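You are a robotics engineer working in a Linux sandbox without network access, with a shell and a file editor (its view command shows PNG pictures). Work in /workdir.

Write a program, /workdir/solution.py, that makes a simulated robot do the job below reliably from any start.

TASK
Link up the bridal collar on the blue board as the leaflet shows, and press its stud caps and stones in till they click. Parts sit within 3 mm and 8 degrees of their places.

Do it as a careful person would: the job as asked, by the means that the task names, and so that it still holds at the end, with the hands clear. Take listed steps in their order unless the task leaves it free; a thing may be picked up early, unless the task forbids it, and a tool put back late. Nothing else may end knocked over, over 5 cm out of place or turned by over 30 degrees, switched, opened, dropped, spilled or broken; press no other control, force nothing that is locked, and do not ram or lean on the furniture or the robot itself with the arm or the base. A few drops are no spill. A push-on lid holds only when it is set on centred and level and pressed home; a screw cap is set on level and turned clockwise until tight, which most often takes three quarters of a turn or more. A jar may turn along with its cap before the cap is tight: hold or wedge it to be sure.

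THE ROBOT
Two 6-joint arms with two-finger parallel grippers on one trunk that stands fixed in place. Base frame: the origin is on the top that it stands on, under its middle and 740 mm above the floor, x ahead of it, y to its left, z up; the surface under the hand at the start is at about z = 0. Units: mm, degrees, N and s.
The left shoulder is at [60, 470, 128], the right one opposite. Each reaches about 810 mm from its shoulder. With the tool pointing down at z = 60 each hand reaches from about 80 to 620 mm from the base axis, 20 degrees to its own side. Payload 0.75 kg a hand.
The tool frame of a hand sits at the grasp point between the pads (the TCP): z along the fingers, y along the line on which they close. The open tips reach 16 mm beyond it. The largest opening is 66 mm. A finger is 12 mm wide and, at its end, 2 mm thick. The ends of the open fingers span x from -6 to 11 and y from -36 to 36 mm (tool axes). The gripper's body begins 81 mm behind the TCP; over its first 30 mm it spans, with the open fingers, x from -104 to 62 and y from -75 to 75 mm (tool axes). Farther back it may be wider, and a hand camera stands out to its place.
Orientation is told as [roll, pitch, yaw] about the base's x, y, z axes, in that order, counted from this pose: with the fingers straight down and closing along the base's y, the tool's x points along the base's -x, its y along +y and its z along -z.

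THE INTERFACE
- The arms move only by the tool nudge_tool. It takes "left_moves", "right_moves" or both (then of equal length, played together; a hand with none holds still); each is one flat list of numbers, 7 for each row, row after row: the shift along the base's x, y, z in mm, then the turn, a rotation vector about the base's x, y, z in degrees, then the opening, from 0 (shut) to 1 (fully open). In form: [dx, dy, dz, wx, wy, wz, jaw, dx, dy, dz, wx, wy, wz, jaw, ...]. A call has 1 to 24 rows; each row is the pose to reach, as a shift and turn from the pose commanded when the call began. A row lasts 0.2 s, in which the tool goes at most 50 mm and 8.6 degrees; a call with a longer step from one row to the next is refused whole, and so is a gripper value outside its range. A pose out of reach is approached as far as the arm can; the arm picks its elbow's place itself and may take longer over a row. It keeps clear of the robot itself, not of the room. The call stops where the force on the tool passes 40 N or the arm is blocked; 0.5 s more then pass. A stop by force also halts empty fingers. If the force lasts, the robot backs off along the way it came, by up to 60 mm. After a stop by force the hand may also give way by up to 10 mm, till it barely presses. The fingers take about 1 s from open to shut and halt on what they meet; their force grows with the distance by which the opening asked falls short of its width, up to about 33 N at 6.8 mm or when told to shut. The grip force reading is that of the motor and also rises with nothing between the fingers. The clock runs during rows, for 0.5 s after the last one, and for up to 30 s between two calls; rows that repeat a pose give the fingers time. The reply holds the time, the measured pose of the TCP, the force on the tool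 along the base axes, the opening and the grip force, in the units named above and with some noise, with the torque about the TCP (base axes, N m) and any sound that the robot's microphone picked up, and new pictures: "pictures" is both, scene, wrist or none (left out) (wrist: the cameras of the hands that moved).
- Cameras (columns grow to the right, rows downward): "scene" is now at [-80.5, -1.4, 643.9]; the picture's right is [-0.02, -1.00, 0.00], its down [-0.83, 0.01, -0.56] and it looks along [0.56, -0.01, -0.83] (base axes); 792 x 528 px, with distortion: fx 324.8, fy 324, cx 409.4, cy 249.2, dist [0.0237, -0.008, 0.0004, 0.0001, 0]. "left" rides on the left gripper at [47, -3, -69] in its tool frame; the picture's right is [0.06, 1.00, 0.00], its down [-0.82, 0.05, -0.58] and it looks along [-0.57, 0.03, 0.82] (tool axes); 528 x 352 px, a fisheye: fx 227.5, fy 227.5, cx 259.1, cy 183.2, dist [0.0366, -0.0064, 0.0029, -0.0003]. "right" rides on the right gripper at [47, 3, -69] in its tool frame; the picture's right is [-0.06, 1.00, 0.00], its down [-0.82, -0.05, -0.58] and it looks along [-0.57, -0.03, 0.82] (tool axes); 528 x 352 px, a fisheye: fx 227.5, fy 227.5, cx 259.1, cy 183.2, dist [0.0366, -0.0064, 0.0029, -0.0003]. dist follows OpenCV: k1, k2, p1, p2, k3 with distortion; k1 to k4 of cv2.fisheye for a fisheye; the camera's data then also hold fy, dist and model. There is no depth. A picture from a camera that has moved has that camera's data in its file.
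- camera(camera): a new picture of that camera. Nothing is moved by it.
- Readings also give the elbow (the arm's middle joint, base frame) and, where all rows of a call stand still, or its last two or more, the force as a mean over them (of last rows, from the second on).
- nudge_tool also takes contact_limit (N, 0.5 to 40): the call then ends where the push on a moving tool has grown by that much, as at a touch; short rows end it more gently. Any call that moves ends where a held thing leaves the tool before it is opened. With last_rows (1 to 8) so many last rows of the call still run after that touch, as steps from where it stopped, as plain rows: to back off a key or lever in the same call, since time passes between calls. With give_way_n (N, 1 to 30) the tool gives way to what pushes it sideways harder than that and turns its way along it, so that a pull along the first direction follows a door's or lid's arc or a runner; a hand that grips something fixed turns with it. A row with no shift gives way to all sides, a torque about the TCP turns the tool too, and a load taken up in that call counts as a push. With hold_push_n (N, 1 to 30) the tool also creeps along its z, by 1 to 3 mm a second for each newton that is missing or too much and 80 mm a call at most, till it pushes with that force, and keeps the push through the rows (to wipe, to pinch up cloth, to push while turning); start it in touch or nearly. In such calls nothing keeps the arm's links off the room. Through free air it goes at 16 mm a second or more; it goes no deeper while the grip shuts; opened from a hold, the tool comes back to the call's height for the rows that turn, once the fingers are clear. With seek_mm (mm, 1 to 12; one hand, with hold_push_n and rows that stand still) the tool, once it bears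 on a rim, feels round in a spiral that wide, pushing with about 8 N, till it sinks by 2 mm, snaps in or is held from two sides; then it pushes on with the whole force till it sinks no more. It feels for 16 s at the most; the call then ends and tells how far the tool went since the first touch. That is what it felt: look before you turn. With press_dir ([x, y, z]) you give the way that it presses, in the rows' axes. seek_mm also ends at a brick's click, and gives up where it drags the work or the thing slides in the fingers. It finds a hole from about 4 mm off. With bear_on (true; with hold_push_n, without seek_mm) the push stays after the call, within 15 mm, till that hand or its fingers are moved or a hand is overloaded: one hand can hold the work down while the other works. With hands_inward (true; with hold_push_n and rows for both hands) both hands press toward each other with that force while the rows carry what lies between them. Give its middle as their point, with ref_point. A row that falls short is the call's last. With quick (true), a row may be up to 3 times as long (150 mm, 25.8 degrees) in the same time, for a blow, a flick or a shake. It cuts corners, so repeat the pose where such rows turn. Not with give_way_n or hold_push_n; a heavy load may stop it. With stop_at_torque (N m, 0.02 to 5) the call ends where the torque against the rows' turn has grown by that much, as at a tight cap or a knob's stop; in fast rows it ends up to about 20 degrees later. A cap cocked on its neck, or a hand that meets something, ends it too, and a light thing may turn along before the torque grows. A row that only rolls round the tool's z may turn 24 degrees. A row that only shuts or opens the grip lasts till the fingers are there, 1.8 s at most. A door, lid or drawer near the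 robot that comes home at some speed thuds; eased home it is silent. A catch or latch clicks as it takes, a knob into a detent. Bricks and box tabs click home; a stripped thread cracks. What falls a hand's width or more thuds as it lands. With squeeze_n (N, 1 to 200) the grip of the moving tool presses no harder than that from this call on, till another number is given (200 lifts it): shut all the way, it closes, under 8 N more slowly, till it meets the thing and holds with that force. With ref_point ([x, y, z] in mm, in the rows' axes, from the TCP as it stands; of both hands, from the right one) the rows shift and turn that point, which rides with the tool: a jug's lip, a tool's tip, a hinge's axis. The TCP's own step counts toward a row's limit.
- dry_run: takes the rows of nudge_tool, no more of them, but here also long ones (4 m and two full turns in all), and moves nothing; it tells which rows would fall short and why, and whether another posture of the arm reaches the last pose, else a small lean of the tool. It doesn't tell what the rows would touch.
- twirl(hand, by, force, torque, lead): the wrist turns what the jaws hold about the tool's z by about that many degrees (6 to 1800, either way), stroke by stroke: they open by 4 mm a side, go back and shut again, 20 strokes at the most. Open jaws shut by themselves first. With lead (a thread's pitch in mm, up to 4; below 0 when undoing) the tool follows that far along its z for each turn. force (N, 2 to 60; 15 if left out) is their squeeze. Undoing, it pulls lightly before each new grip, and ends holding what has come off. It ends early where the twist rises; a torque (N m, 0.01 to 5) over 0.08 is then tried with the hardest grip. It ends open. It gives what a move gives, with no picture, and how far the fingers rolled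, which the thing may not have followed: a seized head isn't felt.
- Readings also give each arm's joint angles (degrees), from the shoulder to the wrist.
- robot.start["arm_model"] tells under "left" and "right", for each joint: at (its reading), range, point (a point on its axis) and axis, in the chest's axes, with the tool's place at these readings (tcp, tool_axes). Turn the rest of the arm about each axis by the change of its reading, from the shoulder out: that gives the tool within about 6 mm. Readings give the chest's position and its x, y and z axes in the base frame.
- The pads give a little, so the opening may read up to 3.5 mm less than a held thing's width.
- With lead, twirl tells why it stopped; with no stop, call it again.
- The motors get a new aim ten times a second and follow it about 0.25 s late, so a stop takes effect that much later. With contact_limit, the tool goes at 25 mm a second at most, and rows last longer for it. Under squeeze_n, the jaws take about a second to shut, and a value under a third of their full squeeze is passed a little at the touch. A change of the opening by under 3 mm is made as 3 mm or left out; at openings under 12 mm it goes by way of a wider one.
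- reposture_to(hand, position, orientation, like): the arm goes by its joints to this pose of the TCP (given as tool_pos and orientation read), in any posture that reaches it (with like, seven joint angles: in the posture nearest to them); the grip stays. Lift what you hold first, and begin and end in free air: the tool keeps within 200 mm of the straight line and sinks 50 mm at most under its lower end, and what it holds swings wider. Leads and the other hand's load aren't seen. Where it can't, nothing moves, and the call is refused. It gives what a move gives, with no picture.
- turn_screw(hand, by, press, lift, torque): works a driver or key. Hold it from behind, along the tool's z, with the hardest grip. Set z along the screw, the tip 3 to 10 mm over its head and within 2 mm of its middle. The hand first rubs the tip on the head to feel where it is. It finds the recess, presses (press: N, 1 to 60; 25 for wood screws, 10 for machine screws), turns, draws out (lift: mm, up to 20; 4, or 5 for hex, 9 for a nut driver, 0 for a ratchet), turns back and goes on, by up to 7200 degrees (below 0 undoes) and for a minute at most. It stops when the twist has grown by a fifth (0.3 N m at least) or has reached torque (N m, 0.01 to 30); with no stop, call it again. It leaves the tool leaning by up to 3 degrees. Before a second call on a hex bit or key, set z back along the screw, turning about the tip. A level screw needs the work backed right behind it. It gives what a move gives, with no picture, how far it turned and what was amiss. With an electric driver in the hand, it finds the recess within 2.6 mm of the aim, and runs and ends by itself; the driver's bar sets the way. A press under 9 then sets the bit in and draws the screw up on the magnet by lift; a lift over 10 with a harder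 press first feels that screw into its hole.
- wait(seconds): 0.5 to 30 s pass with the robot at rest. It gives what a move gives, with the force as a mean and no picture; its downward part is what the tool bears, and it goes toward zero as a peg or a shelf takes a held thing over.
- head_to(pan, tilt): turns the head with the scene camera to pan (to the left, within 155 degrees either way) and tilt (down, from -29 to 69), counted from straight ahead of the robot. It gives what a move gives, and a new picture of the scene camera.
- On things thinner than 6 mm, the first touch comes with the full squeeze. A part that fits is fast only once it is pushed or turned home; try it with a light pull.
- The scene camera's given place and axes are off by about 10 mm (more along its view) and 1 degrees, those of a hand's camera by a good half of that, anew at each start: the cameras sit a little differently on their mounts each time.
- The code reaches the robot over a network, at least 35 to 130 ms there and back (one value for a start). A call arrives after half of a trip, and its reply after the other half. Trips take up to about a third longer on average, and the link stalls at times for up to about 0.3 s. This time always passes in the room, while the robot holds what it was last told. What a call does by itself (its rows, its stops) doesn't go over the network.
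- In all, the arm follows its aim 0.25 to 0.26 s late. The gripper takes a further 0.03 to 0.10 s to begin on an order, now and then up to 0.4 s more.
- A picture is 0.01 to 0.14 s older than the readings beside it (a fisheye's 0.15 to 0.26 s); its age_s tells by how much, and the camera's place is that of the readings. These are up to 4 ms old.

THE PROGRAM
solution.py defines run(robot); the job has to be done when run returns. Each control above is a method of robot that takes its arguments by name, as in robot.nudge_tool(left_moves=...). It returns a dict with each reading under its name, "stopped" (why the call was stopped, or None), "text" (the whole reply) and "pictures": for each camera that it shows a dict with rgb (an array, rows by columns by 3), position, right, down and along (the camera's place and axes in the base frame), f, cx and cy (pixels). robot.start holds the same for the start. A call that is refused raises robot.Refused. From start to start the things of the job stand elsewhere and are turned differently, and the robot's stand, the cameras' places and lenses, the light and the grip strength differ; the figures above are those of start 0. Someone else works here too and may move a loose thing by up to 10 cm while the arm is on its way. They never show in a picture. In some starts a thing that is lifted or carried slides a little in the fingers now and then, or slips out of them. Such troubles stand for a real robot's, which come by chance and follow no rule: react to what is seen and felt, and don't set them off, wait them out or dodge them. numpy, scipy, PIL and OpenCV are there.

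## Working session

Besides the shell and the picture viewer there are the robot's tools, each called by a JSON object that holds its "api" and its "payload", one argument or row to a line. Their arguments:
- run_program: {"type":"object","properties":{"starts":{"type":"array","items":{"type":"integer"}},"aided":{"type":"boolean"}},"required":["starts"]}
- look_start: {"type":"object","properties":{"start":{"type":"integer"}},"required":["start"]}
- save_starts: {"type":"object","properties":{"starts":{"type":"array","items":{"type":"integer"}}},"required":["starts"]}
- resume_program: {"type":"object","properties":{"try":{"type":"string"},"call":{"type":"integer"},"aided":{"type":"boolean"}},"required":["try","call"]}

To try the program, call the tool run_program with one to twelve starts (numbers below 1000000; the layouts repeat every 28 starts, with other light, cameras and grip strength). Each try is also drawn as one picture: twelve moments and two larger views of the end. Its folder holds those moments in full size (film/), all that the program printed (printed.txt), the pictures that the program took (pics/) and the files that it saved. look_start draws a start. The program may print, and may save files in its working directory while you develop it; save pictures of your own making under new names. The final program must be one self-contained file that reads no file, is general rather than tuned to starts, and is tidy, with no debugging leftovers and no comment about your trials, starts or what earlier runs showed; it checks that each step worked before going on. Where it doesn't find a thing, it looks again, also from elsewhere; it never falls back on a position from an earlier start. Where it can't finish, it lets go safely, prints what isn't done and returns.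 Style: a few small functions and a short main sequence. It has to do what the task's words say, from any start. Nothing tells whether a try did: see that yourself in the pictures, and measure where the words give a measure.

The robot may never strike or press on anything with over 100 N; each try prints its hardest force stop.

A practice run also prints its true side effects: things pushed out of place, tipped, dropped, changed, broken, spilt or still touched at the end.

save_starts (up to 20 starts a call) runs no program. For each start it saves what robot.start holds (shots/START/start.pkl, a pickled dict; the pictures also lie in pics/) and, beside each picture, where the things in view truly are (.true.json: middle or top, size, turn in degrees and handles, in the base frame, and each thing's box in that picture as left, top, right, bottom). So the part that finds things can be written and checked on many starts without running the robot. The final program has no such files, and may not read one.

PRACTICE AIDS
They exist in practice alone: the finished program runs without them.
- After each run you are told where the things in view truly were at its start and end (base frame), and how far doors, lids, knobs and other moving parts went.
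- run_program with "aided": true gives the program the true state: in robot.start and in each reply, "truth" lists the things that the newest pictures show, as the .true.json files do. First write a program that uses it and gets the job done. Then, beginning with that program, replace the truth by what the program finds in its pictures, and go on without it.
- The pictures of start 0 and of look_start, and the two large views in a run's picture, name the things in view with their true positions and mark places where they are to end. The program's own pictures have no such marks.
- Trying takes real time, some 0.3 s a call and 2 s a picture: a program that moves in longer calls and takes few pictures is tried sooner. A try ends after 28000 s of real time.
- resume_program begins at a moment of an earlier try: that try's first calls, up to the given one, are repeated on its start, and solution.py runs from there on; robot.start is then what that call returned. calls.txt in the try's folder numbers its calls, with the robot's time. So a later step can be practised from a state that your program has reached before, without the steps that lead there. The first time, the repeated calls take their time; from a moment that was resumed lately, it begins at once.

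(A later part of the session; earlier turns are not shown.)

```bash
cd /workdir && cat src/f_fetch.py src/g_job.py src/z_dev.py; cat dev.py; cat b.sh
```

```text
# ---------------------------------------------------------------- fetching a part

UNFIT = 50.0


def strain(arm, hand, opening, obstacles):
    """How awkward a hand pose is; UNFIT or more where it is out of reach or touches something."""
    stretch, roll = arm.stretch(raised(hand, 15)), abs(arm.joints(hand)[5])
    out = (hand[:3, 3] - carry(arm.base, arm.shoulder))[:2]
    off_base = np.linalg.norm(out) - 100 - 35 * np.exp(-3.3 * hand[:2, 2] @ unit(out)) - 37 * min(roll / 45, 1)
    room = min(clearance(hand, opening, obstacles), off_base)
    beyond = max(stretch - FULL_STRETCH, roll - 165, -room, 0)
    return (0.15 * max(stretch - 560, 0) + 0.006 * roll + 0.1 * np.clip(10 - room, 0, 10) ** 2 + 0.2 * tilt_of(hand)
            + (UNFIT + beyond) * (beyond > 0))


def near(points, T):
    return np.r_[points[np.linalg.norm(points - T[:3, 3], axis=1) < 280], [(0, 0, -999)]]


def best_place(arm, part, held, places, obstacles):
    """The least strain with which the held part is put at one of some places, and that place."""
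    obstacles = obstacles[np.linalg.norm((obstacles - carry(places[0], part.grip))[:, :2], axis=1) > part.width / 2 + 3]
    return min(((strain(arm, T @ inv(held), part.width + 6, obstacles), T) for T in places), key=lambda pair: pair[0])


def best_grasp(bench, arm, part, T, clutter, places, most_lean):
    """The strain and the pose in the hand of the best grasp on a part at T that also suits one of some places."""
    grip, obstacles = carry(T, part.grip), bench.obstacles()
    around, there = near(np.concatenate([obstacles, carry(T, part.spikes), clutter]), T), near(obstacles, bench.board)
    hands = [flat(*grip + (0, 0, abs(lean) / 15), arm.bearing(grip) + yaw) @ pose(turn=(0, lean, 0))
             for lean in range(-most_lean, most_lean + 1, 10) for yaw in range(0, 360, 15)]
    best = np.inf, None
    for cost, hand in sorted(((strain(arm, hand, part.width + 12, around), hand) for hand in hands), key=lambda pair: pair[0]):
        if cost < min(best[0], UNFIT) or best[1] is None:
            best = min(best, (cost + best_place(arm, part, inv(hand) @ T, places, there)[0], inv(hand) @ T), key=lambda pair: pair[0])
    return best


def plan(bench, part, T, places, clutter=np.zeros((0, 3)), arms=None):
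    """The best way to take a part from T: the arm, the part's pose in its hand, and where it can go from there.

    That is one of its places, or else a spot on the felt from which the arm nearest to those can take it upright.
    """
    def reach(arm, S):
        return arm.stretch(S @ flat(*part.grip))
    arms = [arm for arm in arms or bench.arms]
    ways = [(*best_grasp(bench, arm, part, T, clutter, places, 20), arm, places) for arm in arms]
    if min(way[0] for way in ways) > 9:
        taker = min(bench.arms, key=lambda arm: reach(arm, places[0]))
        spots = list(bench.free_spots(part))
        for arm in arms:
            good = sorted(spots, key=lambda S: max(reach(arm, S), reach(taker, S) + 20))[:48]
            cost, held = best_grasp(bench, arm, part, T, clutter, good, 50)
            ways.append((cost + 7, held, arm, good))
    cost, held, arm, goals = min(ways, key=lambda way: way[0])
    note("plan", part.name, arm.side, cost, "lean", tilt_of(held), "direct" if goals is places else "relay")
    return cost, arm, held, goals


def measure(view, part, T, doubt=3.0):
    """The pose of a part that lies near T, or None."""
    if isinstance(part, Plate):
        T, share = fit([view], part, T, (doubt, doubt, 1.5, 1, 1, doubt))
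    else:
        T, share = fit([view], part, T, (doubt, doubt, 0, 0, 0, 0))
    note("measure", part.name, gap(T, np.eye(4)), share)
    return T if share > 0.72 else None


def clutter_round(view, part, T):
    """Points on whatever stands near a part."""
    for hull in part.hulls:
        view.hide(carry(T, hull), 5)
    points, colours = view.from_above(T[:3, 3] + (0, 0, 6), 45)
    odd = np.nan_to_num(colours - np.nanmedian(colours, (0, 1)))
    standing = ndimage.binary_opening((np.ptp(odd, axis=-1) > 0.22) | (odd.min(-1) > 0.35), np.ones((4, 4)))
    return points[::2, ::2][standing[::2, ::2]] + (0, 0, 6)


def inspect(bench, part, T, places):
    """Look at the spot T from close by; the arm that looked, the part's pose and the clutter round it, or None."""
    _, arm, held, _ = plan(bench, part, T, places)
    bench.make_way(arm)
    arm.opening = FULL_OPENING
    arm.travel(backed(T @ inv(held), 60), 8)
    view = arm.look()
    for guess in bench.loose(view, part, T[:2, 3], 90)[:2]:
        seen = measure(view, part, guess)
        if seen is not None:
            return arm, seen, clutter_round(view, part, seen)


def in_hand(arm, part, held, view=None):
    """The pose of the held part in the hand as it is now."""
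    if arm.width < part.width - 4:
        raise Trouble(f"the {part.name} is not in the fingers")
    spread = (1.5, 1, 1.5, 2, 4, 3) if isinstance(part, Plate) else (1, 0.3, 0.2, 0, 0, 0)
    T, share = fit([view or arm.look()], part, arm.hand() @ held, spread)
    note("in hand", part.name, gap(inv(arm.hand()) @ T, held), share, arm.width)
    if share < 0.4:
        raise Trouble(f"the {part.name} has shifted in the fingers")
    return inv(arm.hand()) @ T


def pick(arm, part, T, held):
    """Take the part at T and lift it; its pose in the hand."""
    arm.opening = part.width + 12
    arm.travel(backed(T @ inv(held), 20), 2)
    for within in (1.2, None):
        T = measure(arm.look(), part, T)
        if T is None:
            raise Trouble(f"the {part.name} is no longer there")
        if within:
            arm.go(T @ inv(held), within, step=10)
    note("at grasp", gap(inv(arm.hand()) @ T, held))
    arm.set_opening(0)
    held = in_hand(arm, part, inv(arm.hand()) @ T)
    arm.go(raised(arm.hand(), 25), 10, step=10)
    return in_hand(arm, part, held)


def let_go(arm):
    arm.set_opening(arm.width + 8)
    arm.go(raised(arm.hand(), 30), 10, step=10)


def land(arm, held, place, rim, tries=8):
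    """Lower the held part to its place; where it meets the rim above that, try where the hole is then likeliest."""
    spots = np.mgrid[-3:3.1:0.25, -3:3.1:0.25].reshape(2, -1).T
    apart = np.linalg.norm(spots[:, None] - spots, axis=-1)
    belief = np.exp(-(spots ** 2).sum(1) / 2)
    for _ in range(tries):
        aim = pose((*spots[(np.exp(-apart ** 2) @ belief).argmax()], 0)) @ place
        arm.go(raised(aim, rim + 5) @ inv(held), 2.5, step=10)
        for depth in (4, 6):
            arm.follow(arm.route([raised(aim, max(rim - depth, 0) - 0.5) @ inv(held)], 2.5), free=False)
            miss = gap(arm.hand() @ held, place)
            note("land", gap(aim, place)[:2], miss, arm.force)
            if miss[2] < max(min(rim - 2, 3.5), 1.2):
                return
        belief *= 1 - 0.9 * np.exp(-np.linalg.norm(spots - miss[:2], axis=1) ** 4)
    raise Trouble("it does not go down into its place")


def set_down(arm, part, held, T):
    """Carry the held part to T, lower it there and let go."""
    arm.travel(raised(T, 24) @ inv(held), 3)
    land(arm, in_hand(arm, part, held), T, 2)
    let_go(arm)


def fetch(bench, part, places):
    """Find a part and bring it into a hand that reaches its place; that arm, the part's pose in it and the place."""
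    guesses = bench.loose(bench.scene(), part, (290, 0), (340, 560))[:4]
    for _ in range(3):
        seen = next(filter(None, (inspect(bench, part, T, places) for T in guesses)), None)
        if not seen:
            raise Trouble(f"the {part.name} was not found")
        arm, T, clutter = seen
        cost, arm, held, goals = plan(bench, part, T, places, clutter, [arm])
        if cost >= UNFIT:
            raise Trouble(f"no way to grip the {part.name}")
        held = pick(arm, part, T, held)
        place = best_place(arm, part, held, goals, bench.obstacles())[1]
        if goals is places:
            return arm, held, place
        set_down(arm, part, held, place)
        guesses = [place]
    raise Trouble(f"the {part.name} could not be brought to its place")


# ---------------------------------------------------------------- the job

def link_place(bench, name):
    """Where a link is to go, by the studs as they stand."""
    T = bench.board @ PLACES[name][1]
    studs = np.array([(S @ seat)[:3, 3] for plate, S in bench.laid.values() for _, seat in plate.studs])
    a, b = (studs[np.linalg.norm(studs - carry(T, (side * LUG, 0, 0)), axis=1).argmin()] for side in (-1, 1))
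    note("studs apart", np.linalg.norm(a - b))
    return flat(*(a + b)[:2] / 2, FELT_HEIGHT, np.degrees(np.arctan2(*(b - a)[1::-1])))


def check_laid(bench, arm, name, place):
    part = PLACES[name][0]
    arm.set_opening(FULL_OPENING)
    T = measure(arm.look().without(bench.laid.values()), part, place)
    if T is None:
        raise Trouble(f"the {name} is not in its place")
    note("laid", name, gap(T, place), gap(inv(bench.board) @ T, PLACES[name][1]))
    bench.laid[name] = part, flat(*T[:2, 3], FELT_HEIGHT, yaw_of(T))


def lay_plate(bench, name):
    part = PLACES[name][0]
    arm, held, place = fetch(bench, part, [bench.board @ PLACES[name][1]])
    set_down(arm, part, held, place)
    check_laid(bench, arm, name, place)


def lay_link(bench, name):
    arm, held, place = fetch(bench, LINK, [link_place(bench, name)])
    arm.travel(raised(place, 30) @ inv(held), 2)
    view = arm.look()
    held = in_hand(arm, LINK, held, view.without(bench.laid.values()))
    bench.refresh(view, (LINK, arm.hand() @ held))
    place = link_place(bench, name)
    land(arm, held, place, 7.5)
    held = in_hand(arm, LINK, held, arm.look().without(bench.laid.values()))
    note("down", gap(arm.hand() @ held, place))
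    let_go(arm)
    check_laid(bench, arm, name, place)


def press_in(bench, name, part, seat):
    places = [bench.laid[name][1] @ seat @ flat(0, 0, 0, yaw) for yaw in range(0, 360, 15)]
    arm, held, place = fetch(bench, part, places)
    arm.travel(raised(place, 22) @ inv(held), 2)
    view = arm.look()
    held = in_hand(arm, part, held, view)
    bench.refresh(view, (part, arm.hand() @ held))
    place = flat(*(bench.laid[name][1] @ seat)[:3, 3], yaw_of(place))
    land(arm, held, place, BEZEL_TOP - BEZEL_FLOOR)
    arm.heard = ""
    let_go(arm)
    arm.set_opening(FULL_OPENING)
    view = arm.look()
    T = measure(view, part, place)
    note("put", part.name, gap(T, place) if T is not None else None)
    bench.refresh(view, (part, place))
    place = flat(*(bench.laid[name][1] @ seat)[:3, 3], yaw_of(place))
    top = flat(*place[:2, 3], place[2, 3] + part.height, yaw_of(arm.hand()))
    arm.set_opening(0)
    arm.go(raised(top, 5), 1.5, step=10)
    for force in (4, 10, 15, 20, 25, 30):
        arm.bear(top, force)
        note("bear", force, gap(arm.hand(), top), arm.force)
        if "snap" in arm.heard:
            break
    else:
        note("NO SNAP")
    arm.bear(top, 0)
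    let_go(arm)
    bench.seated.append((part, place))


def persist(bench, step, *args):
    for _ in range(3):
        try:
            return step(bench, *args)
        except Trouble as why:
            note("TROUBLE", why)
            for arm in bench.arms:
                if arm.hand()[2, 3] < 180:
                    let_go(arm)


def run(robot):
    bench = Bench(robot)
    bench.survey()
    for arm in bench.arms:
        arm.grey = grey_of(arm.look(), 0.75 * arm.shoulder[1])
        tie_to_board(bench, arm)
        arm.park()
    for name, (plate, _) in PLACES.items():
        persist(bench, lay_link if plate is LINK else lay_plate, name)
    for kind in ("studs", "bezels"):
        for name, (plate, _) in PLACES.items():
            for part, seat in getattr(plate, kind):
                persist(bench, press_in, name, part, seat)
    bench.scene()



# ---- development logging
import pickle as _pickle, time as _time, traceback as _tb, sys as _sys
LOG, FITS = [], []


NOTES = open('notes.txt', 'w')


def note(*a):
    if isinstance(a[0], str) and a[0].isupper():
        print('[%d]' % (len(LOG) - 1), *a)
    print('[%d]' % (len(LOG) - 1), *[round(float(x), 2) if isinstance(x, (float, np.floating)) else x for x in a], file=NOTES, flush=True)


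class _Rec:
    def __init__(self, robot):
        self._r = robot
        self.start = robot.start
        self.Refused = robot.Refused
        self._keep('start', {}, robot.start)

    def _keep(self, name, kw, r):
        d = dict(r)
        d['pictures'] = {c: {k: v for k, v in p.items() if k != 'rgb'} for c, p in (r.get('pictures') or {}).items()}
        for p in (r.get('pictures') or {}).values():
            p['call'] = len(LOG)
        LOG.append((name, kw, d))
        extra = [l for l in r['text'].split('\n') if l and not l.startswith(('t:', 'left_', 'right_', 'left joints', 'right joints', 'chest', 'head', 'pictures'))]
        if extra and name not in ('camera', 'start'):
            note(' ' if extra == ['heard: snap'] else 'REPLY', 't=%s' % r.get('t'), extra)

    def __getattr__(self, name):
        def call(**kw):
            r = getattr(self._r, name)(**kw)
            self._keep(name, kw, r)
            return r
        return call


_fit, _run = fit, run


def fit(views, shape, start, spread, *a, **k):
    T, share = _fit(views, shape, start, spread, *a, **k)
    FITS.append(dict(calls=[v.lens.get('call') for v in views], poses=[v.T for v in views], shape=getattr(shape, 'name', shape.shade), start=start, T=T,
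                     share=share, spread=spread, by=_sys._getframe(1).f_code.co_name, grey=[(v.lens['rgb'].mean((0, 1)) / v.rgb.mean((0, 1))) for v in views],
                     hidden=[cv2.imencode('.png', v.hidden)[1] for v in views]))
    return T, share


def run(robot):
    np.set_printoptions(precision=2, suppress=True, linewidth=200)
    try:
        _run(_Rec(robot))
    finally:
        _pickle.dump(LOG, open('log.pkl', 'wb'))
        _pickle.dump(FITS, open('fits.pkl', 'wb'))
        print('cpu', round(_time.process_time(), 1))
import geo, json, time, sys, glob, pickle
for f in 'a_head b_parts c_sight d_arm'.split(): exec(open(f'src/{f}.py').read())
from mont import mont
from plot import plot
np.set_printoptions(precision=2,suppress=True,linewidth=200)
SH={p.name:p for p in (PENDANT,LEFT_END,RIGHT_END,LINK,CAP,WHITE,RED,BLUE,GREEN)}; SH.update(line=MARKS,blue=FELT_EDGE,dark=finger_edges(66))
def show(v,items,centre=None,half=60,scale=4,gain=110):
    im=np.clip(v.rgb*gain,0,255).astype(np.uint8); im[...,2][v.hidden>0]//=2
    im=cv2.resize(im,None,fx=scale,fy=scale,interpolation=cv2.INTER_CUBIC)
    for k,(shape,T) in enumerate(items):
        P=shape if isinstance(shape,np.ndarray) else shape.outline(carry(inv(T),v.T[:3,3]))[0]
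        for u in v.pixels(carry(T,P)): cv2.circle(im,tuple(((u+.5)*scale-.5).round().astype(int)),1,[(255,0,255),(0,255,255),(255,255,255)][k%3],-1)
    if centre is not None:
        im=cv2.getRectSubPix(im,(2*half*scale,)*2,tuple(float(round(a)) for a in (v.pixels(centre)+.5)*scale))
    return im[:,:,::-1].copy()
class Run:
    def __init__(s,n):
        s.dir=glob.glob(f'runs/{n}*')[0]; s.log=pickle.load(open(s.dir+'/log.pkl','rb')); s.fits=pickle.load(open(s.dir+'/fits.pkl','rb'))
        fs=[f for f in sorted(glob.glob(s.dir+'/pics/*.png'),key=lambda f:int(f.split('/')[-1].split('_')[0])) if not f.split('/')[-1].startswith('000_')]
        cs=[i for i,l in enumerate(s.log) if i for c in l[2]['pictures']]; s.file=dict(zip(cs,fs))
    def view(s,f,k=0):
        v=View(geo.load(s.file[f['calls'][k]]),f['poses'][k],f['grey'][k]); v.hidden=cv2.imdecode(f['hidden'][k],0); return v
    def tile(s,f,half=None,size=300):
        sh=SH[f['shape']]; half=half or (30 if isinstance(sh,Round) else 100); v=s.view(f,-1)
        im=show(v,[(sh,f['T'])],carry(f['T'],(0,0,6) if isinstance(sh,Round) else (0,-15,0)),half,max(1,round(size/2/half))); im=cv2.resize(im,(size,size),interpolation=cv2.INTER_AREA)
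        cv2.putText(im,'%d %s %.2f'%(f['calls'][-1],f['by'],f['share']),(3,13),0,.45,(0,255,255)); return im
    def joints(s,side):
        class R: start=dict(s.log[0][2],pictures={side:s.log[0][2]['pictures'][side]})
        A=Arm(R,side); C=A.forward(A.q)@pose(TOOL_POINT); out=[]
        for i,(name,kw,r) in enumerate(s.log):
            if side+'_moves' in kw:
                for m in np.array(kw[side+'_moves']).reshape(-1,7):
                    T=C.copy(); T[:3,:3]=pose(turn=m[3:6])[:3,:3]@C[:3,:3]; T[:3,3]+=m[:3]
                C=T; A.read(r); out.append((i,A.inverse(C@pose(-TOOL_POINT)),A.q.copy(),r))
                if r['stopped']: C=A.forward(A.q)@pose(TOOL_POINT)
        return A,out
cat src/a_head.py src/b_parts.py src/c_sight.py src/d_arm.py src/e_bench.py src/f_fetch.py ${1:-src/g_job.py} src/z_dev.py > solution.py && python -m py_compile solution.py
```

```bash
cd /workdir; ls; ls runs; ls runs/019_start1 | head -30
```

```text
__pycache__
armfit.py
b.sh
ba_board.pkl
ba_board.py
ba_fing.pkl
ba_fing.py
ba_plate.pkl
ba_plate.py
bezfit.py
cams005.pkl
dev.py
explib.py
geo.py
jl.py
mont.py
ov.py
pics
plot.py
runs
shots
solution.py
src
start0
t_main.py
t_plan.py
t_scene.py
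t_servo.py
t_w2.py
t_wrist.py
v
002_start1
004_start1
005_start1
006_start1
007_start1
008_start2
009_start2
010_start2
011_start2
012_start2
013_start1
014_start1
015_start23
016_start23
017_start1
018_start1
019_start1
019_start2
calls.txt
film
film.png
fits.pkl
log.pkl
notes.txt
pics
printed.txt
solution.py
```

```bash
cd /workdir && cat runs/019_start2/notes.txt | cut -c1-190 | head -330
```

```text
[23] calibrated left 8 0.96 [ 7.65 -0.27 -1.95  0.    0.    0.99] [ 0.   -0.27  0.08  0.07  0.18  0.  ] [-0.63 -0.12  1.19 -0.16 -0.13  3.11]
[43] calibrated right 8 6.17 [15.   -3.89 -1.17  0.    0.    1.03] [ 0.   -0.07 -0.67  1.3   2.19  0.  ] [-0.76  0.32  0.92  0.4  -0.08 -0.24]
[45] plan pendant plate left 1.88 lean 0.0 direct
[48] measure pendant plate [ 41.7   96.13  -0.32   0.43   1.5  161.98] 0.94
[48] plan pendant plate left 2.08 lean 1.09 direct
[50] measure pendant plate [ 41.82  96.05   0.13   0.58   1.46 161.99] 0.88
[52] measure pendant plate [ 41.67  95.97   0.02   0.56   0.93 162.18] 0.89
[52] at grasp [-0.03  0.69  0.33 -0.12  0.18  0.26]
[54] in hand pendant plate [ 0.03 -0.57  0.11  0.12  0.22 -0.39] 0.9 15.1
[56] in hand pendant plate [ 0.02 -0.03  0.09  0.47  0.12 -0.03] 0.87 15.1
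[60] in hand pendant plate [-0.08  0.02  0.12 -0.26 -0.06 -0.15] 1.0 15.1
[62] land [0. 0.] [-0.   -0.56  1.77 -0.33  0.11  0.04] [ 0.5 -3.   4.4]
[63] land [0. 0.] [ 0.09 -0.64  0.96 -0.23 -0.19  0.04] [-1.5  8.   1.2]
[67] measure pendant plate [235.39 -27.69  16.9    0.3   -0.53 -89.51] 1.0
[67] laid pendant [ 0.02 -1.12  0.9  -0.14 -0.53 -0.51] [ 1.12  0.    0.9   0.53 -0.15 -0.51]
[70] plan right end plate left 7.13 lean 0.0 relay
[72] measure right end plate [354.93 182.44  -0.37   0.18   0.18  -2.16] 0.98
[72] plan right end plate left 7.18 lean 0.26 relay
[74] measure right end plate [355.18 182.11  -0.37   0.15   0.46  -2.14] 0.94
[76] measure right end plate [354.95 182.34   0.13   0.07   0.47  -2.13] 1.0
[76] at grasp [ 0.18  0.14 -0.92 -0.2   0.16  0.17]
[78] in hand right end plate [-0.22  0.33  0.04 -0.04 -0.1  -0.29] 0.98 17.9
[80] in hand right end plate [ 0.    0.01 -0.08 -0.13  0.02  0.  ] 0.97 17.9
[82] in hand right end plate [-0.03  0.02  0.12  0.14  0.05 -0.01] 0.98 17.9
[84] land [0. 0.] [-1.6  -0.08  0.29 -0.   -0.12 -0.01] [ 2.3 -4.4 11.5]
[86] plan right end plate right 0.6 lean 0.0 direct
[90] measure right end plate [286.76  14.22  16.18  -0.37   0.51   1.05] 0.93
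[90] plan right end plate right 0.72 lean 0.63 direct
[97] measure right end plate [287.29  14.3   16.19  -0.41   0.36   1.05] 0.92
[101] measure right end plate [287.49  15.73  16.09  -0.16   0.33   2.04] 0.88
[101] at grasp [ 1.47 -1.21 -0.72 -0.03 -0.34  0.41]
[103] in hand right end plate [ 0.19  1.57 -0.23 -0.22 -0.19  0.03] 0.86 17.9
[105] in hand right end plate [-0.02 -0.01  0.05  0.05 -0.03  0.06] 0.84 17.9
[107] in hand right end plate [ 0.03  0.   -0.08 -0.26 -0.24 -0.05] 0.83 17.9
[109] land [0. 0.] [ 0.44  0.26  0.85  0.42 -0.31  0.08] [ 2.  -0.7  4.4]
[113] measure right end plate [ 288.85 -108.43   16.77    0.02    0.37  -24.93] 0.97
[113] laid right end [0.15 0.27 0.77 0.1  0.35 0.06] [-0.27  0.15  0.77 -0.35  0.11  0.06]
[115] plan left end plate left 1.12 lean 0.0 direct
[118] measure left end plate [502.49 296.09  -0.45   0.22  -0.45 -96.91] 0.98
[118] plan left end plate left 1.21 lean 0.45 direct
[122] measure left end plate [502.29 296.16   0.15   0.18  -0.64 -96.88] 0.98
[126] measure left end plate [503.44 294.98   0.26   0.41  -0.62 -97.1 ] 0.96
[126] at grasp [-1.69 -1.45  0.84 -0.16 -0.04 -0.12]
[128] in hand left end plate [ 0.01  1.64 -0.02 -1.   -0.83  1.24] 0.93 17.6
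[130] in hand left end plate [-0.03 -0.01  0.1  -0.51  0.17 -0.  ] 0.9 17.6
[132] in hand left end plate [-0.15  0.02  0.31 -0.27  0.03 -0.05] 0.89 17.6
[134] land [0. 0.] [-0.6   0.21  0.87  0.05 -0.3  -0.23] [ 0.3 -0.9  4.1]
[138] measure left end plate [ 285.67   57.2    15.92   -0.21   -0.6  -152.49] 0.97
[138] laid left end [-0.13 -0.18 -0.08 -0.46  0.05  0.5 ] [ 0.18 -0.13 -0.08 -0.06 -0.46  0.5 ]
[138] studs apart 52.04
[140] plan link plate left 10.0 lean 0.0 relay
[142] measure link plate [ 102.65  312.34   -1.34    0.17   -0.39 -124.27] 0.98
[142] plan link plate left 9.98 lean 0.35 relay
[144] measure link plate [ 102.66  312.28   -1.21    0.14   -0.81 -124.2 ] 0.96
[147] measure link plate [ 102.91  311.69   -0.9     0.02   -0.89 -124.14] 0.94
[147] at grasp [ 0.89  0.58 -0.66 -0.08  0.02  0.15]
[149] in hand link plate [ 0.35  0.64 -0.41 -0.08  0.48  0.46] 0.93 20.7
[151] in hand link plate [ 0.04 -0.01 -0.18 -0.09 -0.09 -0.07] 0.92 20.7
[155] in hand link plate [-0.09  0.02  0.09  0.37 -0.13 -0.02] 0.93 20.7
[159] land [0. 0.] [ 0.33 -0.08  0.29 -0.03 -0.04 -0.04] [-2.   2.9  4.1]
[161] plan link plate right 0.36 lean 0.0 direct
[164] measure link plate [309.16  -3.57  15.72   0.22  -0.35 -88.55] 0.99
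[164] plan link plate right 0.43 lean 0.38 direct
[167] measure link plate [309.32  -3.7   16.36   0.4   -0.68 -88.68] 0.96
[172] measure link plate [309.07  -4.49  16.58   0.3   -0.57 -88.63] 0.95
[172] at grasp [-1.29  0.26  0.62  0.25  0.15  0.08]
[174] in hand link plate [ 0.57  0.3   0.85  0.29 -0.13  0.29] 0.94 20.7
[176] in hand link plate [ 0.01 -0.01 -0.03 -0.16  0.04  0.01] 0.96 20.7
[178] in hand link plate [ 0.02 -0.2  -0.14 -0.15 -0.6  -0.2 ] 0.94 20.7
[178] refresh pendant [ 0.4  -0.64 -0.06 -0.02 -0.02  0.04] 0.78
[178] refresh right end [-0.27 -0.73 -0.16  0.05  0.1  -0.16] 0.95
[178] refresh left end [0. 0. 0. 0. 0. 0.] 0.0
[178] studs apart 51.69
[180] land [0. 0.] [-0.28  0.17  3.65 -0.02  0.16  0.45] [0.  0.7 2.4]
[181] land [0. 0.] [ 0.05  0.19  0.94 -0.02  0.15  0.44] [-0.3  0.1  1.6]
[182] in hand link plate [-0.05  0.01  0.27  0.48 -0.09  0.27] 0.92 20.7
[182] down [ 0.06  0.15  1.21 -0.12  0.63  0.71]
[186] measure link plate [250.07 -76.41  16.45  -0.13   0.02 -56.15] 0.97
[186] laid right link [-0.24 -0.04  0.45 -0.1   0.08  0.35] [ 1.13 -0.24  0.45 -0.08 -0.1   0.85]
[186] studs apart 53.82
[189] plan link plate left 0.31 lean 0.0 direct
[191] measure link plate [233.97 257.77  -1.06   0.43  -0.21 -69.3 ] 0.99
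[191] plan link plate left 0.4 lean 0.45 direct
[193] measure link plate [233.86 257.74  -0.94   0.81  -0.43 -69.22] 0.96
[195] measure link plate [233.79 257.6   -0.48   0.74  -0.27 -69.22] 0.96
[195] at grasp [ 0.67  0.79  0.69 -0.01 -0.    0.17]
[197] in hand link plate [ 0.02 -1.1  -0.05 -0.02  0.04  0.54] 0.95 20.7
[199] in hand link plate [-0.01 -0.04 -0.1  -0.15  0.13 -0.03] 0.96 20.7
[204] in hand link plate [ 0.04  0.2  -0.07 -0.13 -0.27  0.18] 0.93 20.7
[204] refresh pendant [-0.77  0.61 -0.05  0.01 -0.03 -0.4 ] 0.64
[204] refresh right end [0. 0. 0. 0. 0. 0.] 0.0
[204] refresh left end [ 0.42  0.28  0.12 -0.02 -0.03  0.02] 0.93
[204] refresh right link [-0.64  0.4   0.   -0.08 -0.01  0.01] 0.97
[204] studs apart 54.27
[206] land [0. 0.] [ 0.54  0.31  1.12  0.15  0.01 -0.24] [ 2.  -1.9  1.8]
[207] in hand link plate [ 0.03  0.09  0.18 -0.14 -0.18 -0.09] 0.95 20.7
[207] down [ 0.63  0.26  1.3   0.01  0.19 -0.33]
[211] measure link plate [ 249.45   22.15   16.23    0.04   -0.23 -120.66] 0.97
[211] laid left link [ 0.37  0.44  0.23 -0.15 -0.12 -0.78] [ 0.51  0.86  0.23  0.12 -0.15  0.34]
[214] plan stud cap right 2.34 lean 0.0 direct
[216] measure stud cap [ 242.49 -197.23    0.      0.      0.      0.  ] 0.98
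[216] plan stud cap right 2.34 lean 0.0 direct
[218] measure stud cap [ 242.73 -197.42    0.      0.      0.      0.  ] 0.98
[220] measure stud cap [ 242.97 -197.36    0.      0.      0.      0.  ] 0.97
[220] at grasp [ 0.03 -0.2   0.94  0.16 -0.06 -0.07]
[222] in hand stud cap [-0.03  0.19  0.03  0.   -0.   -0.  ] 1.0 11.2
[224] in hand stud cap [-0.05  0.02  0.01  0.   -0.    0.  ] 1.0 11.2
[228] in hand stud cap [-0.36  0.3  -0.03 -0.    0.   -0.  ] 0.48 11.2
[228] refresh pendant [-1.    0.31 -0.   -0.02  0.11 -0.85] 0.93
[228] refresh right end [-1.08  0.73 -0.16  0.05  0.17  0.11] 0.76
[228] refresh left end [-0.49 -0.64 -0.08 -0.02 -0.02  0.2 ] 0.61
[228] refresh right link [-0.44  0.17 -0.06  0.01  0.01 -0.01] 0.95
[228] refresh left link [-0.46 -0.37 -0.04 -0.    0.01 -0.05] 0.14
[230] land [0. 0.] [ 0.34  0.1   0.2  -0.04 -0.03 -0.11] [0.6 2.4 4.8]
[231]   t=346.5 ['heard: snap']
[234] measure stud cap [235.55  -0.81  20.5    0.     0.     0.52] 0.6
[234] put stud cap None
[234] refresh pendant [-0.11  0.04  0.   -0.03  0.08 -0.25] 0.96
[234] refresh right end [-0.3   0.12 -0.07  0.02  0.11 -0.28] 0.92
[234] refresh left end [-0.75 -0.85 -0.14  0.03  0.12  0.19] 0.95
[234] refresh right link [-0.25 -0.01 -0.06  0.03  0.02  0.06] 0.95
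[234] refresh left link [-0.74 -0.82 -0.12 -0.03 -0.04  0.21] 0.98
[239] bear 4 [ 0.05 -0.23  1.15  0.11 -0.05  0.14] [ 1.   3.  10.9]
[244] plan stud cap right 0.18 lean 0.0 direct
[246] measure stud cap [ 319.93 -398.13    0.      0.      0.      0.  ] 1.0
[246] plan stud cap right 0.18 lean 0.0 direct
[248] measure stud cap [ 320.  -398.8    0.     0.     0.     0. ] 1.0
[253] measure stud cap [ 320.88 -398.83    0.      0.      0.      0.  ] 0.98
[253] at grasp [ 1.19 -0.56 -0.88  0.01 -0.27  0.17]
[255] in hand stud cap [-0.59  0.09  0.03  0.   -0.   -0.  ] 1.0 11.2
[257] in hand stud cap [-0.05  0.03  0.04  0.    0.    0.  ] 0.96 11.2
[261] in hand stud cap [ 0.02 -0.07  0.    0.   -0.    0.  ] 0.32 11.2
[261] TROUBLE the stud cap has shifted in the fingers
[265] plan stud cap right 8.68 lean 20.0 direct
[267] measure stud cap [ 422.49 -136.69    0.      0.      0.      0.  ] 1.0
[267] plan stud cap right 8.98 lean 20.0 direct
[270] measure stud cap [ 423.12 -136.54    0.      0.      0.      0.  ] 1.0
[274] measure stud cap [ 423.6 -137.1    0.     0.     0.     0. ] 1.0
[274] at grasp [ 1.36 -0.4   0.31 -0.22 -0.22 -0.23]
[276] in hand stud cap [ 0.02  0.03  0.05 -0.    0.   -0.  ] 0.96 11.2
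[278] in hand stud cap [ 0.04  0.04  0.04 -0.   -0.    0.  ] 0.96 11.2
[281] in hand stud cap [ 0.13 -0.16 -0.03 -0.    0.    0.  ] 0.44 11.2
[281] refresh pendant [ 0.79  0.01 -0.02  0.02 -0.08  0.79] 0.74
[281] refresh right end [ 0.48 -0.06  0.07  0.01 -0.03  0.01] 0.46
[281] refresh left end [0. 0. 0. 0. 0. 0.] 0.0
[281] refresh right link [ 1.81 -0.3   0.11  0.   -0.02 -0.43] 0.93
[281] refresh left link [-0.07  0.34  0.06  0.04  0.02 -0.07] 0.17
[283]   t=416.9 ['heard: snap']
[283] land [0. 0.] [ 1.24  4.15  8.94  1.14 -0.24  0.13] [ 0.  -3.8 15.1]
[284] land [0. 0.] [ 1.29  4.38  8.83  1.23 -0.34  0.09] [-1.7 -4.8 16. ]
[286] land [0. 0.] [0.05 4.87 9.29 0.94 0.13 0.19] [-0.2 -3.3 14.8]
[287] land [0. 0.] [ 0.19  5.44  8.84  1.22 -0.07 -0.31] [-0.2 -2.3 17. ]
[290] land [0. 0.] [ 0.84  2.72  9.04  0.83 -0.16  0.07] [ 0.5 -4.8 13.9]
[291] land [0. 0.] [ 0.98  3.15  8.93  0.93 -0.25  0.03] [-0.9 -5.5 16.6]
[293] land [0. 0.] [0.04 3.12 9.16 0.83 0.03 0.04] [-0.3 -3.8 17.1]
[294] land [0. 0.] [ 0.4   3.58  9.04  1.01  0.02 -0.47] [-3.2 -5.  16.2]
[296] land [0. 0.] [ 1.85  2.48  8.97  0.84  0.04 -0.05] [-0.9 -6.2 13.6]
[297] land [0. 0.] [ 2.35  3.24  8.64  1.03 -0.16 -0.24] [ 0.3 -4.4 16.7]
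[299] land [0. 0.] [-0.28  2.98  8.98  0.94  0.04  0.25] [-2.  -4.5 10.7]
[300] land [0. 0.] [-0.09  3.33  8.88  1.04  0.04  0.25] [-2.6 -7.  12.6]
[302] land [0. 0.] [-0.62  3.58  8.89  0.95  0.05  0.55] [-1.8 -3.7 14.8]
[303] land [0. 0.] [-0.31  4.43  8.71  1.01 -0.26 -0.08] [-1.7 -1.2 15.8]
[305] land [0. 0.] [ 0.55  3.63  8.74  1.12 -0.16 -0.14] [-1.1 -3.3 14. ]
[306] land [0. 0.] [ 0.86  3.9   8.75  1.25 -0.33  0.39] [-2.8 -4.5 14.8]
[306] TROUBLE it does not go down into its place
[310] plan stud cap right 0.2 lean 0.0 direct
[312] measure stud cap [ 307.02 -262.46    0.      0.      0.      0.  ] 1.0
[312] plan stud cap right 0.2 lean 0.0 direct
[314] measure stud cap [ 307.04 -263.38    0.      0.      0.      0.  ] 1.0
[318] measure stud cap [ 307.79 -263.18    0.      0.      0.      0.  ] 1.0
[318] at grasp [ 1.18 -0.09  0.58 -0.04 -0.06 -0.23]
[320] in hand stud cap [0.05 0.1  0.05 0.   0.   0.  ] 0.96 11.2
[322] in hand stud cap [-0.04  0.09  0.05  0.   -0.    0.  ] 1.0 11.2
[325] in hand stud cap [ 0.  0. -0. -0. -0.  0.] 0.0 11.2
[325] TROUBLE the stud cap has shifted in the fingers
[329] plan stud cap right 0.19 lean 0.0 direct
[331] measure stud cap [183.85 -27.44  16.     0.     0.     0.  ] 0.27
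[331] measure stud cap [204.6  -61.59  16.     0.     0.     0.  ] 0.98
[331] plan stud cap right 61.85 lean 0.0 direct
[331] TROUBLE no way to grip the stud cap
[335] plan stud cap right 0.19 lean 0.0 direct
[337] measure stud cap [179.57 -30.6   16.     0.     0.     0.  ] 0.57
[337] measure stud cap [204.54 -61.73  16.     0.     0.     0.  ] 1.0
[337] plan stud cap right 18.41 lean 20.0 direct
[340] measure stud cap [205.36 -62.27  16.     0.     0.     0.  ] 0.92
[343] measure stud cap [205.64 -62.39  16.     0.     0.     0.  ] 1.0
[343] at grasp [-0.23 -0.83  0.54  0.05 -0.1   0.32]
[345] in hand stud cap [-0.16  0.16  0.09  0.   -0.    0.  ] 0.86 11.2
[347] in hand stud cap [ 0.07 -0.03 -0.02  0.    0.    0.  ] 0.46 11.2
[350] in hand stud cap [0.13 0.03 0.02 0.   0.   0.  ] 0.93 11.2
[350] refresh pendant [ 0.68  0.59  0.08  0.14 -0.02  0.11] 0.62
[350] refresh right end [ 2.32 -0.56  0.21  0.04 -0.05  0.26] 0.92
[350] refresh left end [ 0.29 -0.11  0.02  0.02 -0.03 -0.17] 0.42
[350] refresh right link [ 0.88  0.39  0.12 -0.01  0.07 -0.96] 0.89
[350] refresh left link [0. 0. 0. 0. 0. 0.] 0.0
[352] land [0. 0.] [0.51 3.2  7.16 0.93 0.04 0.17] [ 0.8 -2.6 11.4]
[353] land [0. 0.] [ 0.72  4.23  6.8   1.23 -0.46  0.03] [-0.5 -2.  13.2]
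[355] land [0. 0.] [ 1.07  3.85  6.73  0.9  -0.48  0.57] [-0.7 -1.1 11.3]
[356] land [0. 0.] [ 0.92  4.47  6.72  1.17 -0.39  0.54] [ 0.4 -0.5 10.6]
[359] land [0. 0.] [ 1.53  2.86  7.01  1.01 -0.46 -0.11] [-1.3 -2.6 12.5]
[360] land [0. 0.] [ 1.62  3.07  6.91  1.01 -0.45 -0.01] [-2.7 -1.  12.6]
[363] land [0. 0.] [ 0.91  2.54  6.62  0.9  -0.48  0.46] [-1.5 -2.8 12.4]
[364] land [0. 0.] [ 0.95  3.06  6.31  0.98 -0.53  0.36] [-1.5 -2.8 11.2]
[366] land [0. 0.] [ 1.64  1.96  6.73  1.09 -0.07 -0.35] [ 0.4 -3.1 12. ]
[367] land [0. 0.] [ 2.02  3.14  6.5   1.37 -0.42 -0.13] [-0.4 -0.9 11.5]
[369] land [0. 0.] [ 0.64  3.05  6.42  1.   -0.25 -0.23] [-0.8 -1.7 12.7]
[370] land [0. 0.] [ 0.91  3.37  6.31  1.02 -0.45  0.19] [-0.5  2.  11. ]
[372] land [0. 0.] [ 2.71  0.55  6.43  0.61 -0.36 -0.24] [ 1.2 -3.3 11.1]
[373] land [0. 0.] [ 3.19  2.34  5.7   1.1  -0.51 -0.31] [ 1.  -3.  12.2]
[375] land [0. 0.] [ 1.1   2.28  6.05  0.65 -0.06 -0.01] [-0.3 -2.3 12.3]
[376] land [0. 0.] [ 1.48  3.97  5.38  1.1  -0.72  0.1 ] [ 1.7  0.7 10.6]
[376] TROUBLE it does not go down into its place
[380] plan stud cap left 7.83 lean 10.0 direct
[382] measure stud cap [343.53  71.75  16.     0.     0.     0.  ] 0.55
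[382] measure stud cap [249.32 -12.56  16.     0.     0.     0.  ] 0.17
[382] TROUBLE the stud cap was not found
[386] plan stud cap left 0.28 lean 0.0 direct
[388] measure stud cap [344.78  70.39  16.     0.     0.     0.  ] 0.55
[388] measure stud cap [313. -20.  16.   0.   0.   0.] 0.0
[388] TROUBLE the stud cap was not found
[392] TROUBLE the stud cap was not found
[393] plan stud cap left 0.28 lean 0.0 direct
[396] measure stud cap [344.63  70.49  16.     0.     0.     0.  ] 0.62
[396] measure stud cap [290.5 -12.5  16.    0.    0.    0. ] 0.0
[396] TROUBLE the stud cap was not found
[400] plan white stone right 0.47 lean 0.0 direct
[402] measure white stone [ 206.84 -220.43    0.      0.      0.      0.  ] 1.0
[402] plan white stone right 0.47 lean 0.0 direct
[404] measure white stone [ 207.09 -220.43    0.      0.      0.      0.  ] 1.0
[406] measure white stone [ 207.45 -220.21    0.      0.      0.      0.  ] 1.0
[406] at grasp [-0.16 -0.56 -0.35 -0.14 -0.26 -0.53]
[408] in hand white stone [ 0.03  0.5   0.05 -0.   -0.   -0.  ] 1.0 11.5
[410] in hand white stone [ 0.02  0.06  0.02  0.    0.   -0.  ] 0.71 11.5
[414] in hand white stone [0.03 0.06 0.04 0.   0.   0.  ] 1.0 11.5
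[414] refresh pendant [ 0.48  0.81 -0.05  0.01  0.01  0.91] 0.98
[414] refresh right end [0. 0. 0. 0. 0. 0.] 0.0
[414] refresh left end [0. 0. 0. 0. 0. 0.] 0.0
[414] refresh right link [ 0.25  0.82 -0.03  0.01 -0.02 -0.33] 0.17
[414] refresh left link [ 0.26  0.4   0.03  0.01  0.02 -0.28] 0.21
[416] land [0. 0.] [ 0.34  0.14  1.84  0.03 -0.24  0.15] [ 0.7  0.7 13.6]
[420] measure white stone [203.84 -27.82  18.2    0.     0.   -59.79] 1.0
[420] put white stone [ 0.68 -0.02  0.    0.    0.    0.  ]
[420] refresh pendant [-0.29  0.22 -0.2   0.01  0.02  0.53] 0.99
[420] refresh right end [-1.24 -0.49 -0.14  0.03  0.15  1.19] 0.36
[420] refresh left end [ 0.01 -0.08 -0.    0.   -0.   -0.09] 0.24
[420] refresh right link [-1.8   0.11 -0.14  0.01 -0.01 -0.61] 0.89
[420] refresh left link [-0.08  0.56  0.02  0.02 -0.02 -0.38] 0.79
[424] bear 4 [-0.36  0.45  0.53  0.35 -0.05  0.14] [ 0.3  0.4 11.3]
[425]   t=629.2 ['heard: snap']
[425] bear 10 [-0.6  -0.21 -0.28  0.15 -0.17  0.13] [ 0.3  3.2 14.4]
[430] plan white stone right 0.45 lean 0.0 direct
[432] measure white stone [ 419.91 -368.12    0.      0.      0.      0.  ] 1.0
[432] plan white stone right 0.45 lean 0.0 direct
[435] measure white stone [ 420.27 -368.37    0.      0.      0.      0.  ] 1.0
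[437] measure white stone [ 420.39 -368.65    0.      0.      0.      0.  ] 1.0
[437] at grasp [-0.32 -0.64 -0.26  0.01  0.04 -0.16]
[439] in hand white stone [-0.06  0.12  0.06  0.    0.    0.  ] 1.0 11.2
[441] in hand white stone [-0.05  0.03  0.06 -0.   -0.    0.  ] 0.97 11.2
[444] in hand white stone [-0.03  0.03  0.01  0.   -0.   -0.  ] 0.69 11.2
[444] refresh pendant [ 0.82 -0.78 -0.32 -0.05 -0.17 -0.22] 1.0
[444] refresh right end [0. 0. 0. 0. 0. 0.] 0.0
[444] refresh left end [ 0.85 -1.1  -0.07  0.   -0.02 -0.06] 0.32
[444] refresh right link [ 0.91 -0.58 -0.03  0.05 -0.03 -0.95] 0.89
[444] refresh left link [ 0.82 -1.43 -0.28 -0.1  -0.01 -0.44] 0.98
[446] land [0. 0.] [-0.44  0.26  0.3  -0.19  0.17  0.04] [-1.6  1.2  8.9]
[450] measure white stone [179.77 -29.01  18.2    0.     0.   151.64] 0.87
[450] put white stone [-0.82  0.09  0.    0.    0.    0.  ]
[450] refresh pendant [ 0.38 -0.01 -0.28 -0.02 -0.19  0.53] 0.95
[450] refresh right end [0. 0. 0. 0. 0. 0.] 0.0
[450] refresh left end [ 0.68 -1.37 -0.09 -0.01 -0.03 -0.07] 0.64
[450] refresh right link [ 0.08 -0.19 -0.01  0.01 -0.02 -0.86] 0.96
[450] refresh left link [-0.11  0.24 -0.2  -0.09 -0.02 -0.26] 0.96
[453] bear 4 [-0.18 -0.28  0.54  0.1   0.06 -0.27] [ 1.3  1.2 11.3]
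[454]   t=672.9 ['heard: snap']
[454] bear 10 [-0.12 -0.38 -0.56  0.02  0.18 -0.27] [ 0.4 -4.6 13.7]
[460] plan red stone right 1.48 lean 0.0 direct
[462] measure red stone [ 184.36 -292.92    0.      0.      0.      0.  ] 0.8
[462] plan red stone right 1.37 lean 0.0 direct
[464] measure red stone [ 185.25 -292.33    0.      0.      0.      0.  ] 0.98
[466] measure red stone [ 185.34 -292.36    0.      0.      0.      0.  ] 1.0
[466] at grasp [ 0.68 -0.54 -1.19  0.12  0.33  0.08]
[468] in hand red stone [-0.03  0.42 -0.07 -0.    0.    0.  ] 1.0 19.9
[470] in hand red stone [ 0.09  0.08 -0.08  0.    0.    0.  ] 1.0 19.9
[474] in hand red stone [ 0.07  0.12 -0.03 -0.   -0.   -0.  ] 1.0 19.9
[474] refresh pendant [-0.93  1.1   0.12  0.    0.09 -1.25] 0.82
[474] refresh right end [-2.01 -0.09 -0.14 -0.03  0.04  1.68] 0.95
[474] refresh left end [ 0.07 -0.13  0.    0.01 -0.01 -0.17] 0.4
[474] refresh right link [-0.72  0.54 -0.12  0.04 -0.05 -0.74] 0.97
[474] refresh left link [0. 0. 0. 0. 0. 0.] 0.0
[476] land [0. 0.] [ 0.7   0.3   0.06  0.02 -0.21 -0.36] [0.4 0.6 5.6]
[480] measure red stone [230.3  -26.58  18.2    0.     0.   -28.05] 0.7
[480] put red stone None
[480] refresh pendant [-0.5  -0.12  0.05 -0.02  0.06 -0.28] 0.92
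[480] refresh right end [-0.67  0.24 -0.13  0.02  0.04  0.35] 0.95
[480] refresh left end [0.28 0.3  0.06 0.07 0.08 0.  ] 0.94
[480] refresh right link [-0.41  0.09 -0.23  0.06  0.04 -0.08] 0.98
[480] refresh left link [-0.69  1.11  0.04  0.03 -0.02  0.13] 0.96
[483]   t=715.3 ['heard: snap']
[483] bear 4 [-0.26  0.5   0.15  0.03 -0.23 -0.05] [ 0.3 -1.  14.1]
[488] plan blue stone right 0.2 lean 0.0 direct
[490] measure blue stone [  95.49 -107.94    0.      0.      0.      0.  ] 0.92
[490] plan blue stone right 0.2 lean 0.0 direct
[492] measure blue stone [  96.5  -107.97    0.      0.      0.      0.  ] 0.95
[494] measure blue stone [  96.96 -107.88    0.      0.      0.      0.  ] 0.95
[494] at grasp [ 0.4  -1.02  1.07 -0.17  0.02 -0.25]
[496] in hand blue stone [ 0.3  -0.34 -0.04  0.    0.   -0.  ] 0.97 14.3
[498] in hand blue stone [ 0.08 -0.12 -0.02  0.   -0.    0.  ] 0.9 14.3
[501] in hand blue stone [-0.01 -0.02 -0.01  0.    0.    0.  ] 0.6 14.3
[501] refresh pendant [ 0.72  0.64  0.03  0.06  0.   -0.51] 0.78
[501] refresh right end [ 1.38  0.02  0.04 -0.01  0.    0.51] 0.9
[501] refresh left end [0. 0. 0. 0. 0. 0.] 0.0
[501] refresh right link [0.91 0.2  0.1  0.05 0.04 0.35] 0.89
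[501] refresh left link [0. 0. 0. 0. 0. 0.] 0.0
[503] land [0. 0.] [ 0.17 -0.34  3.25 -0.15  0.09  0.22] [0.5 1.1 7.4]
[507] measure blue stone [ 285.87 -114.85   18.2     0.      0.     -7.99] 1.0
[507] put blue stone [0.68 1.16 0.   0.   0.   0.  ]
[507] refresh pendant [-0.05  0.15  0.03  0.04 -0.    0.03] 0.86
[507] refresh right end [-0.15  0.59  0.07  0.01 -0.03 -0.15] 0.95
[507] refresh left end [ 0.38  0.49  0.11  0.04 -0.09  0.27] 0.55
[507] refresh right link [-0.18  0.3   0.12  0.03  0.04  0.11] 0.93
[507] refresh left link [0. 0. 0. 0. 0. 0.] 0.0
[510] bear 4 [-0.76 -1.11  1.64  0.05  0.14 -0.05] [-1.  -0.5  9.2]
[511] bear 10 [-0.51 -0.67  1.2   0.21  0.01 -0.05] [-1.4 -2.6 13.4]
[512]   t=757.5 ['heard: snap']
[512] bear 15 [-0.71 -1.49  0.41  0.13  0.07 -0.05] [ 0.9  1.  22.4]
[517] plan blue stone right 4.01 lean 10.0 direct
[519] measure blue stone [ 381.7  -309.96    0.      0.      0.      0.  ] 1.0
[519] plan blue stone right 4.01 lean 10.0 direct
[521] measure blue stone [ 381.58 -310.33    0.      0.      0.      0.  ] 1.0
[526] measure blue stone [ 381.99 -310.15    0.      0.      0.      0.  ] 1.0
```

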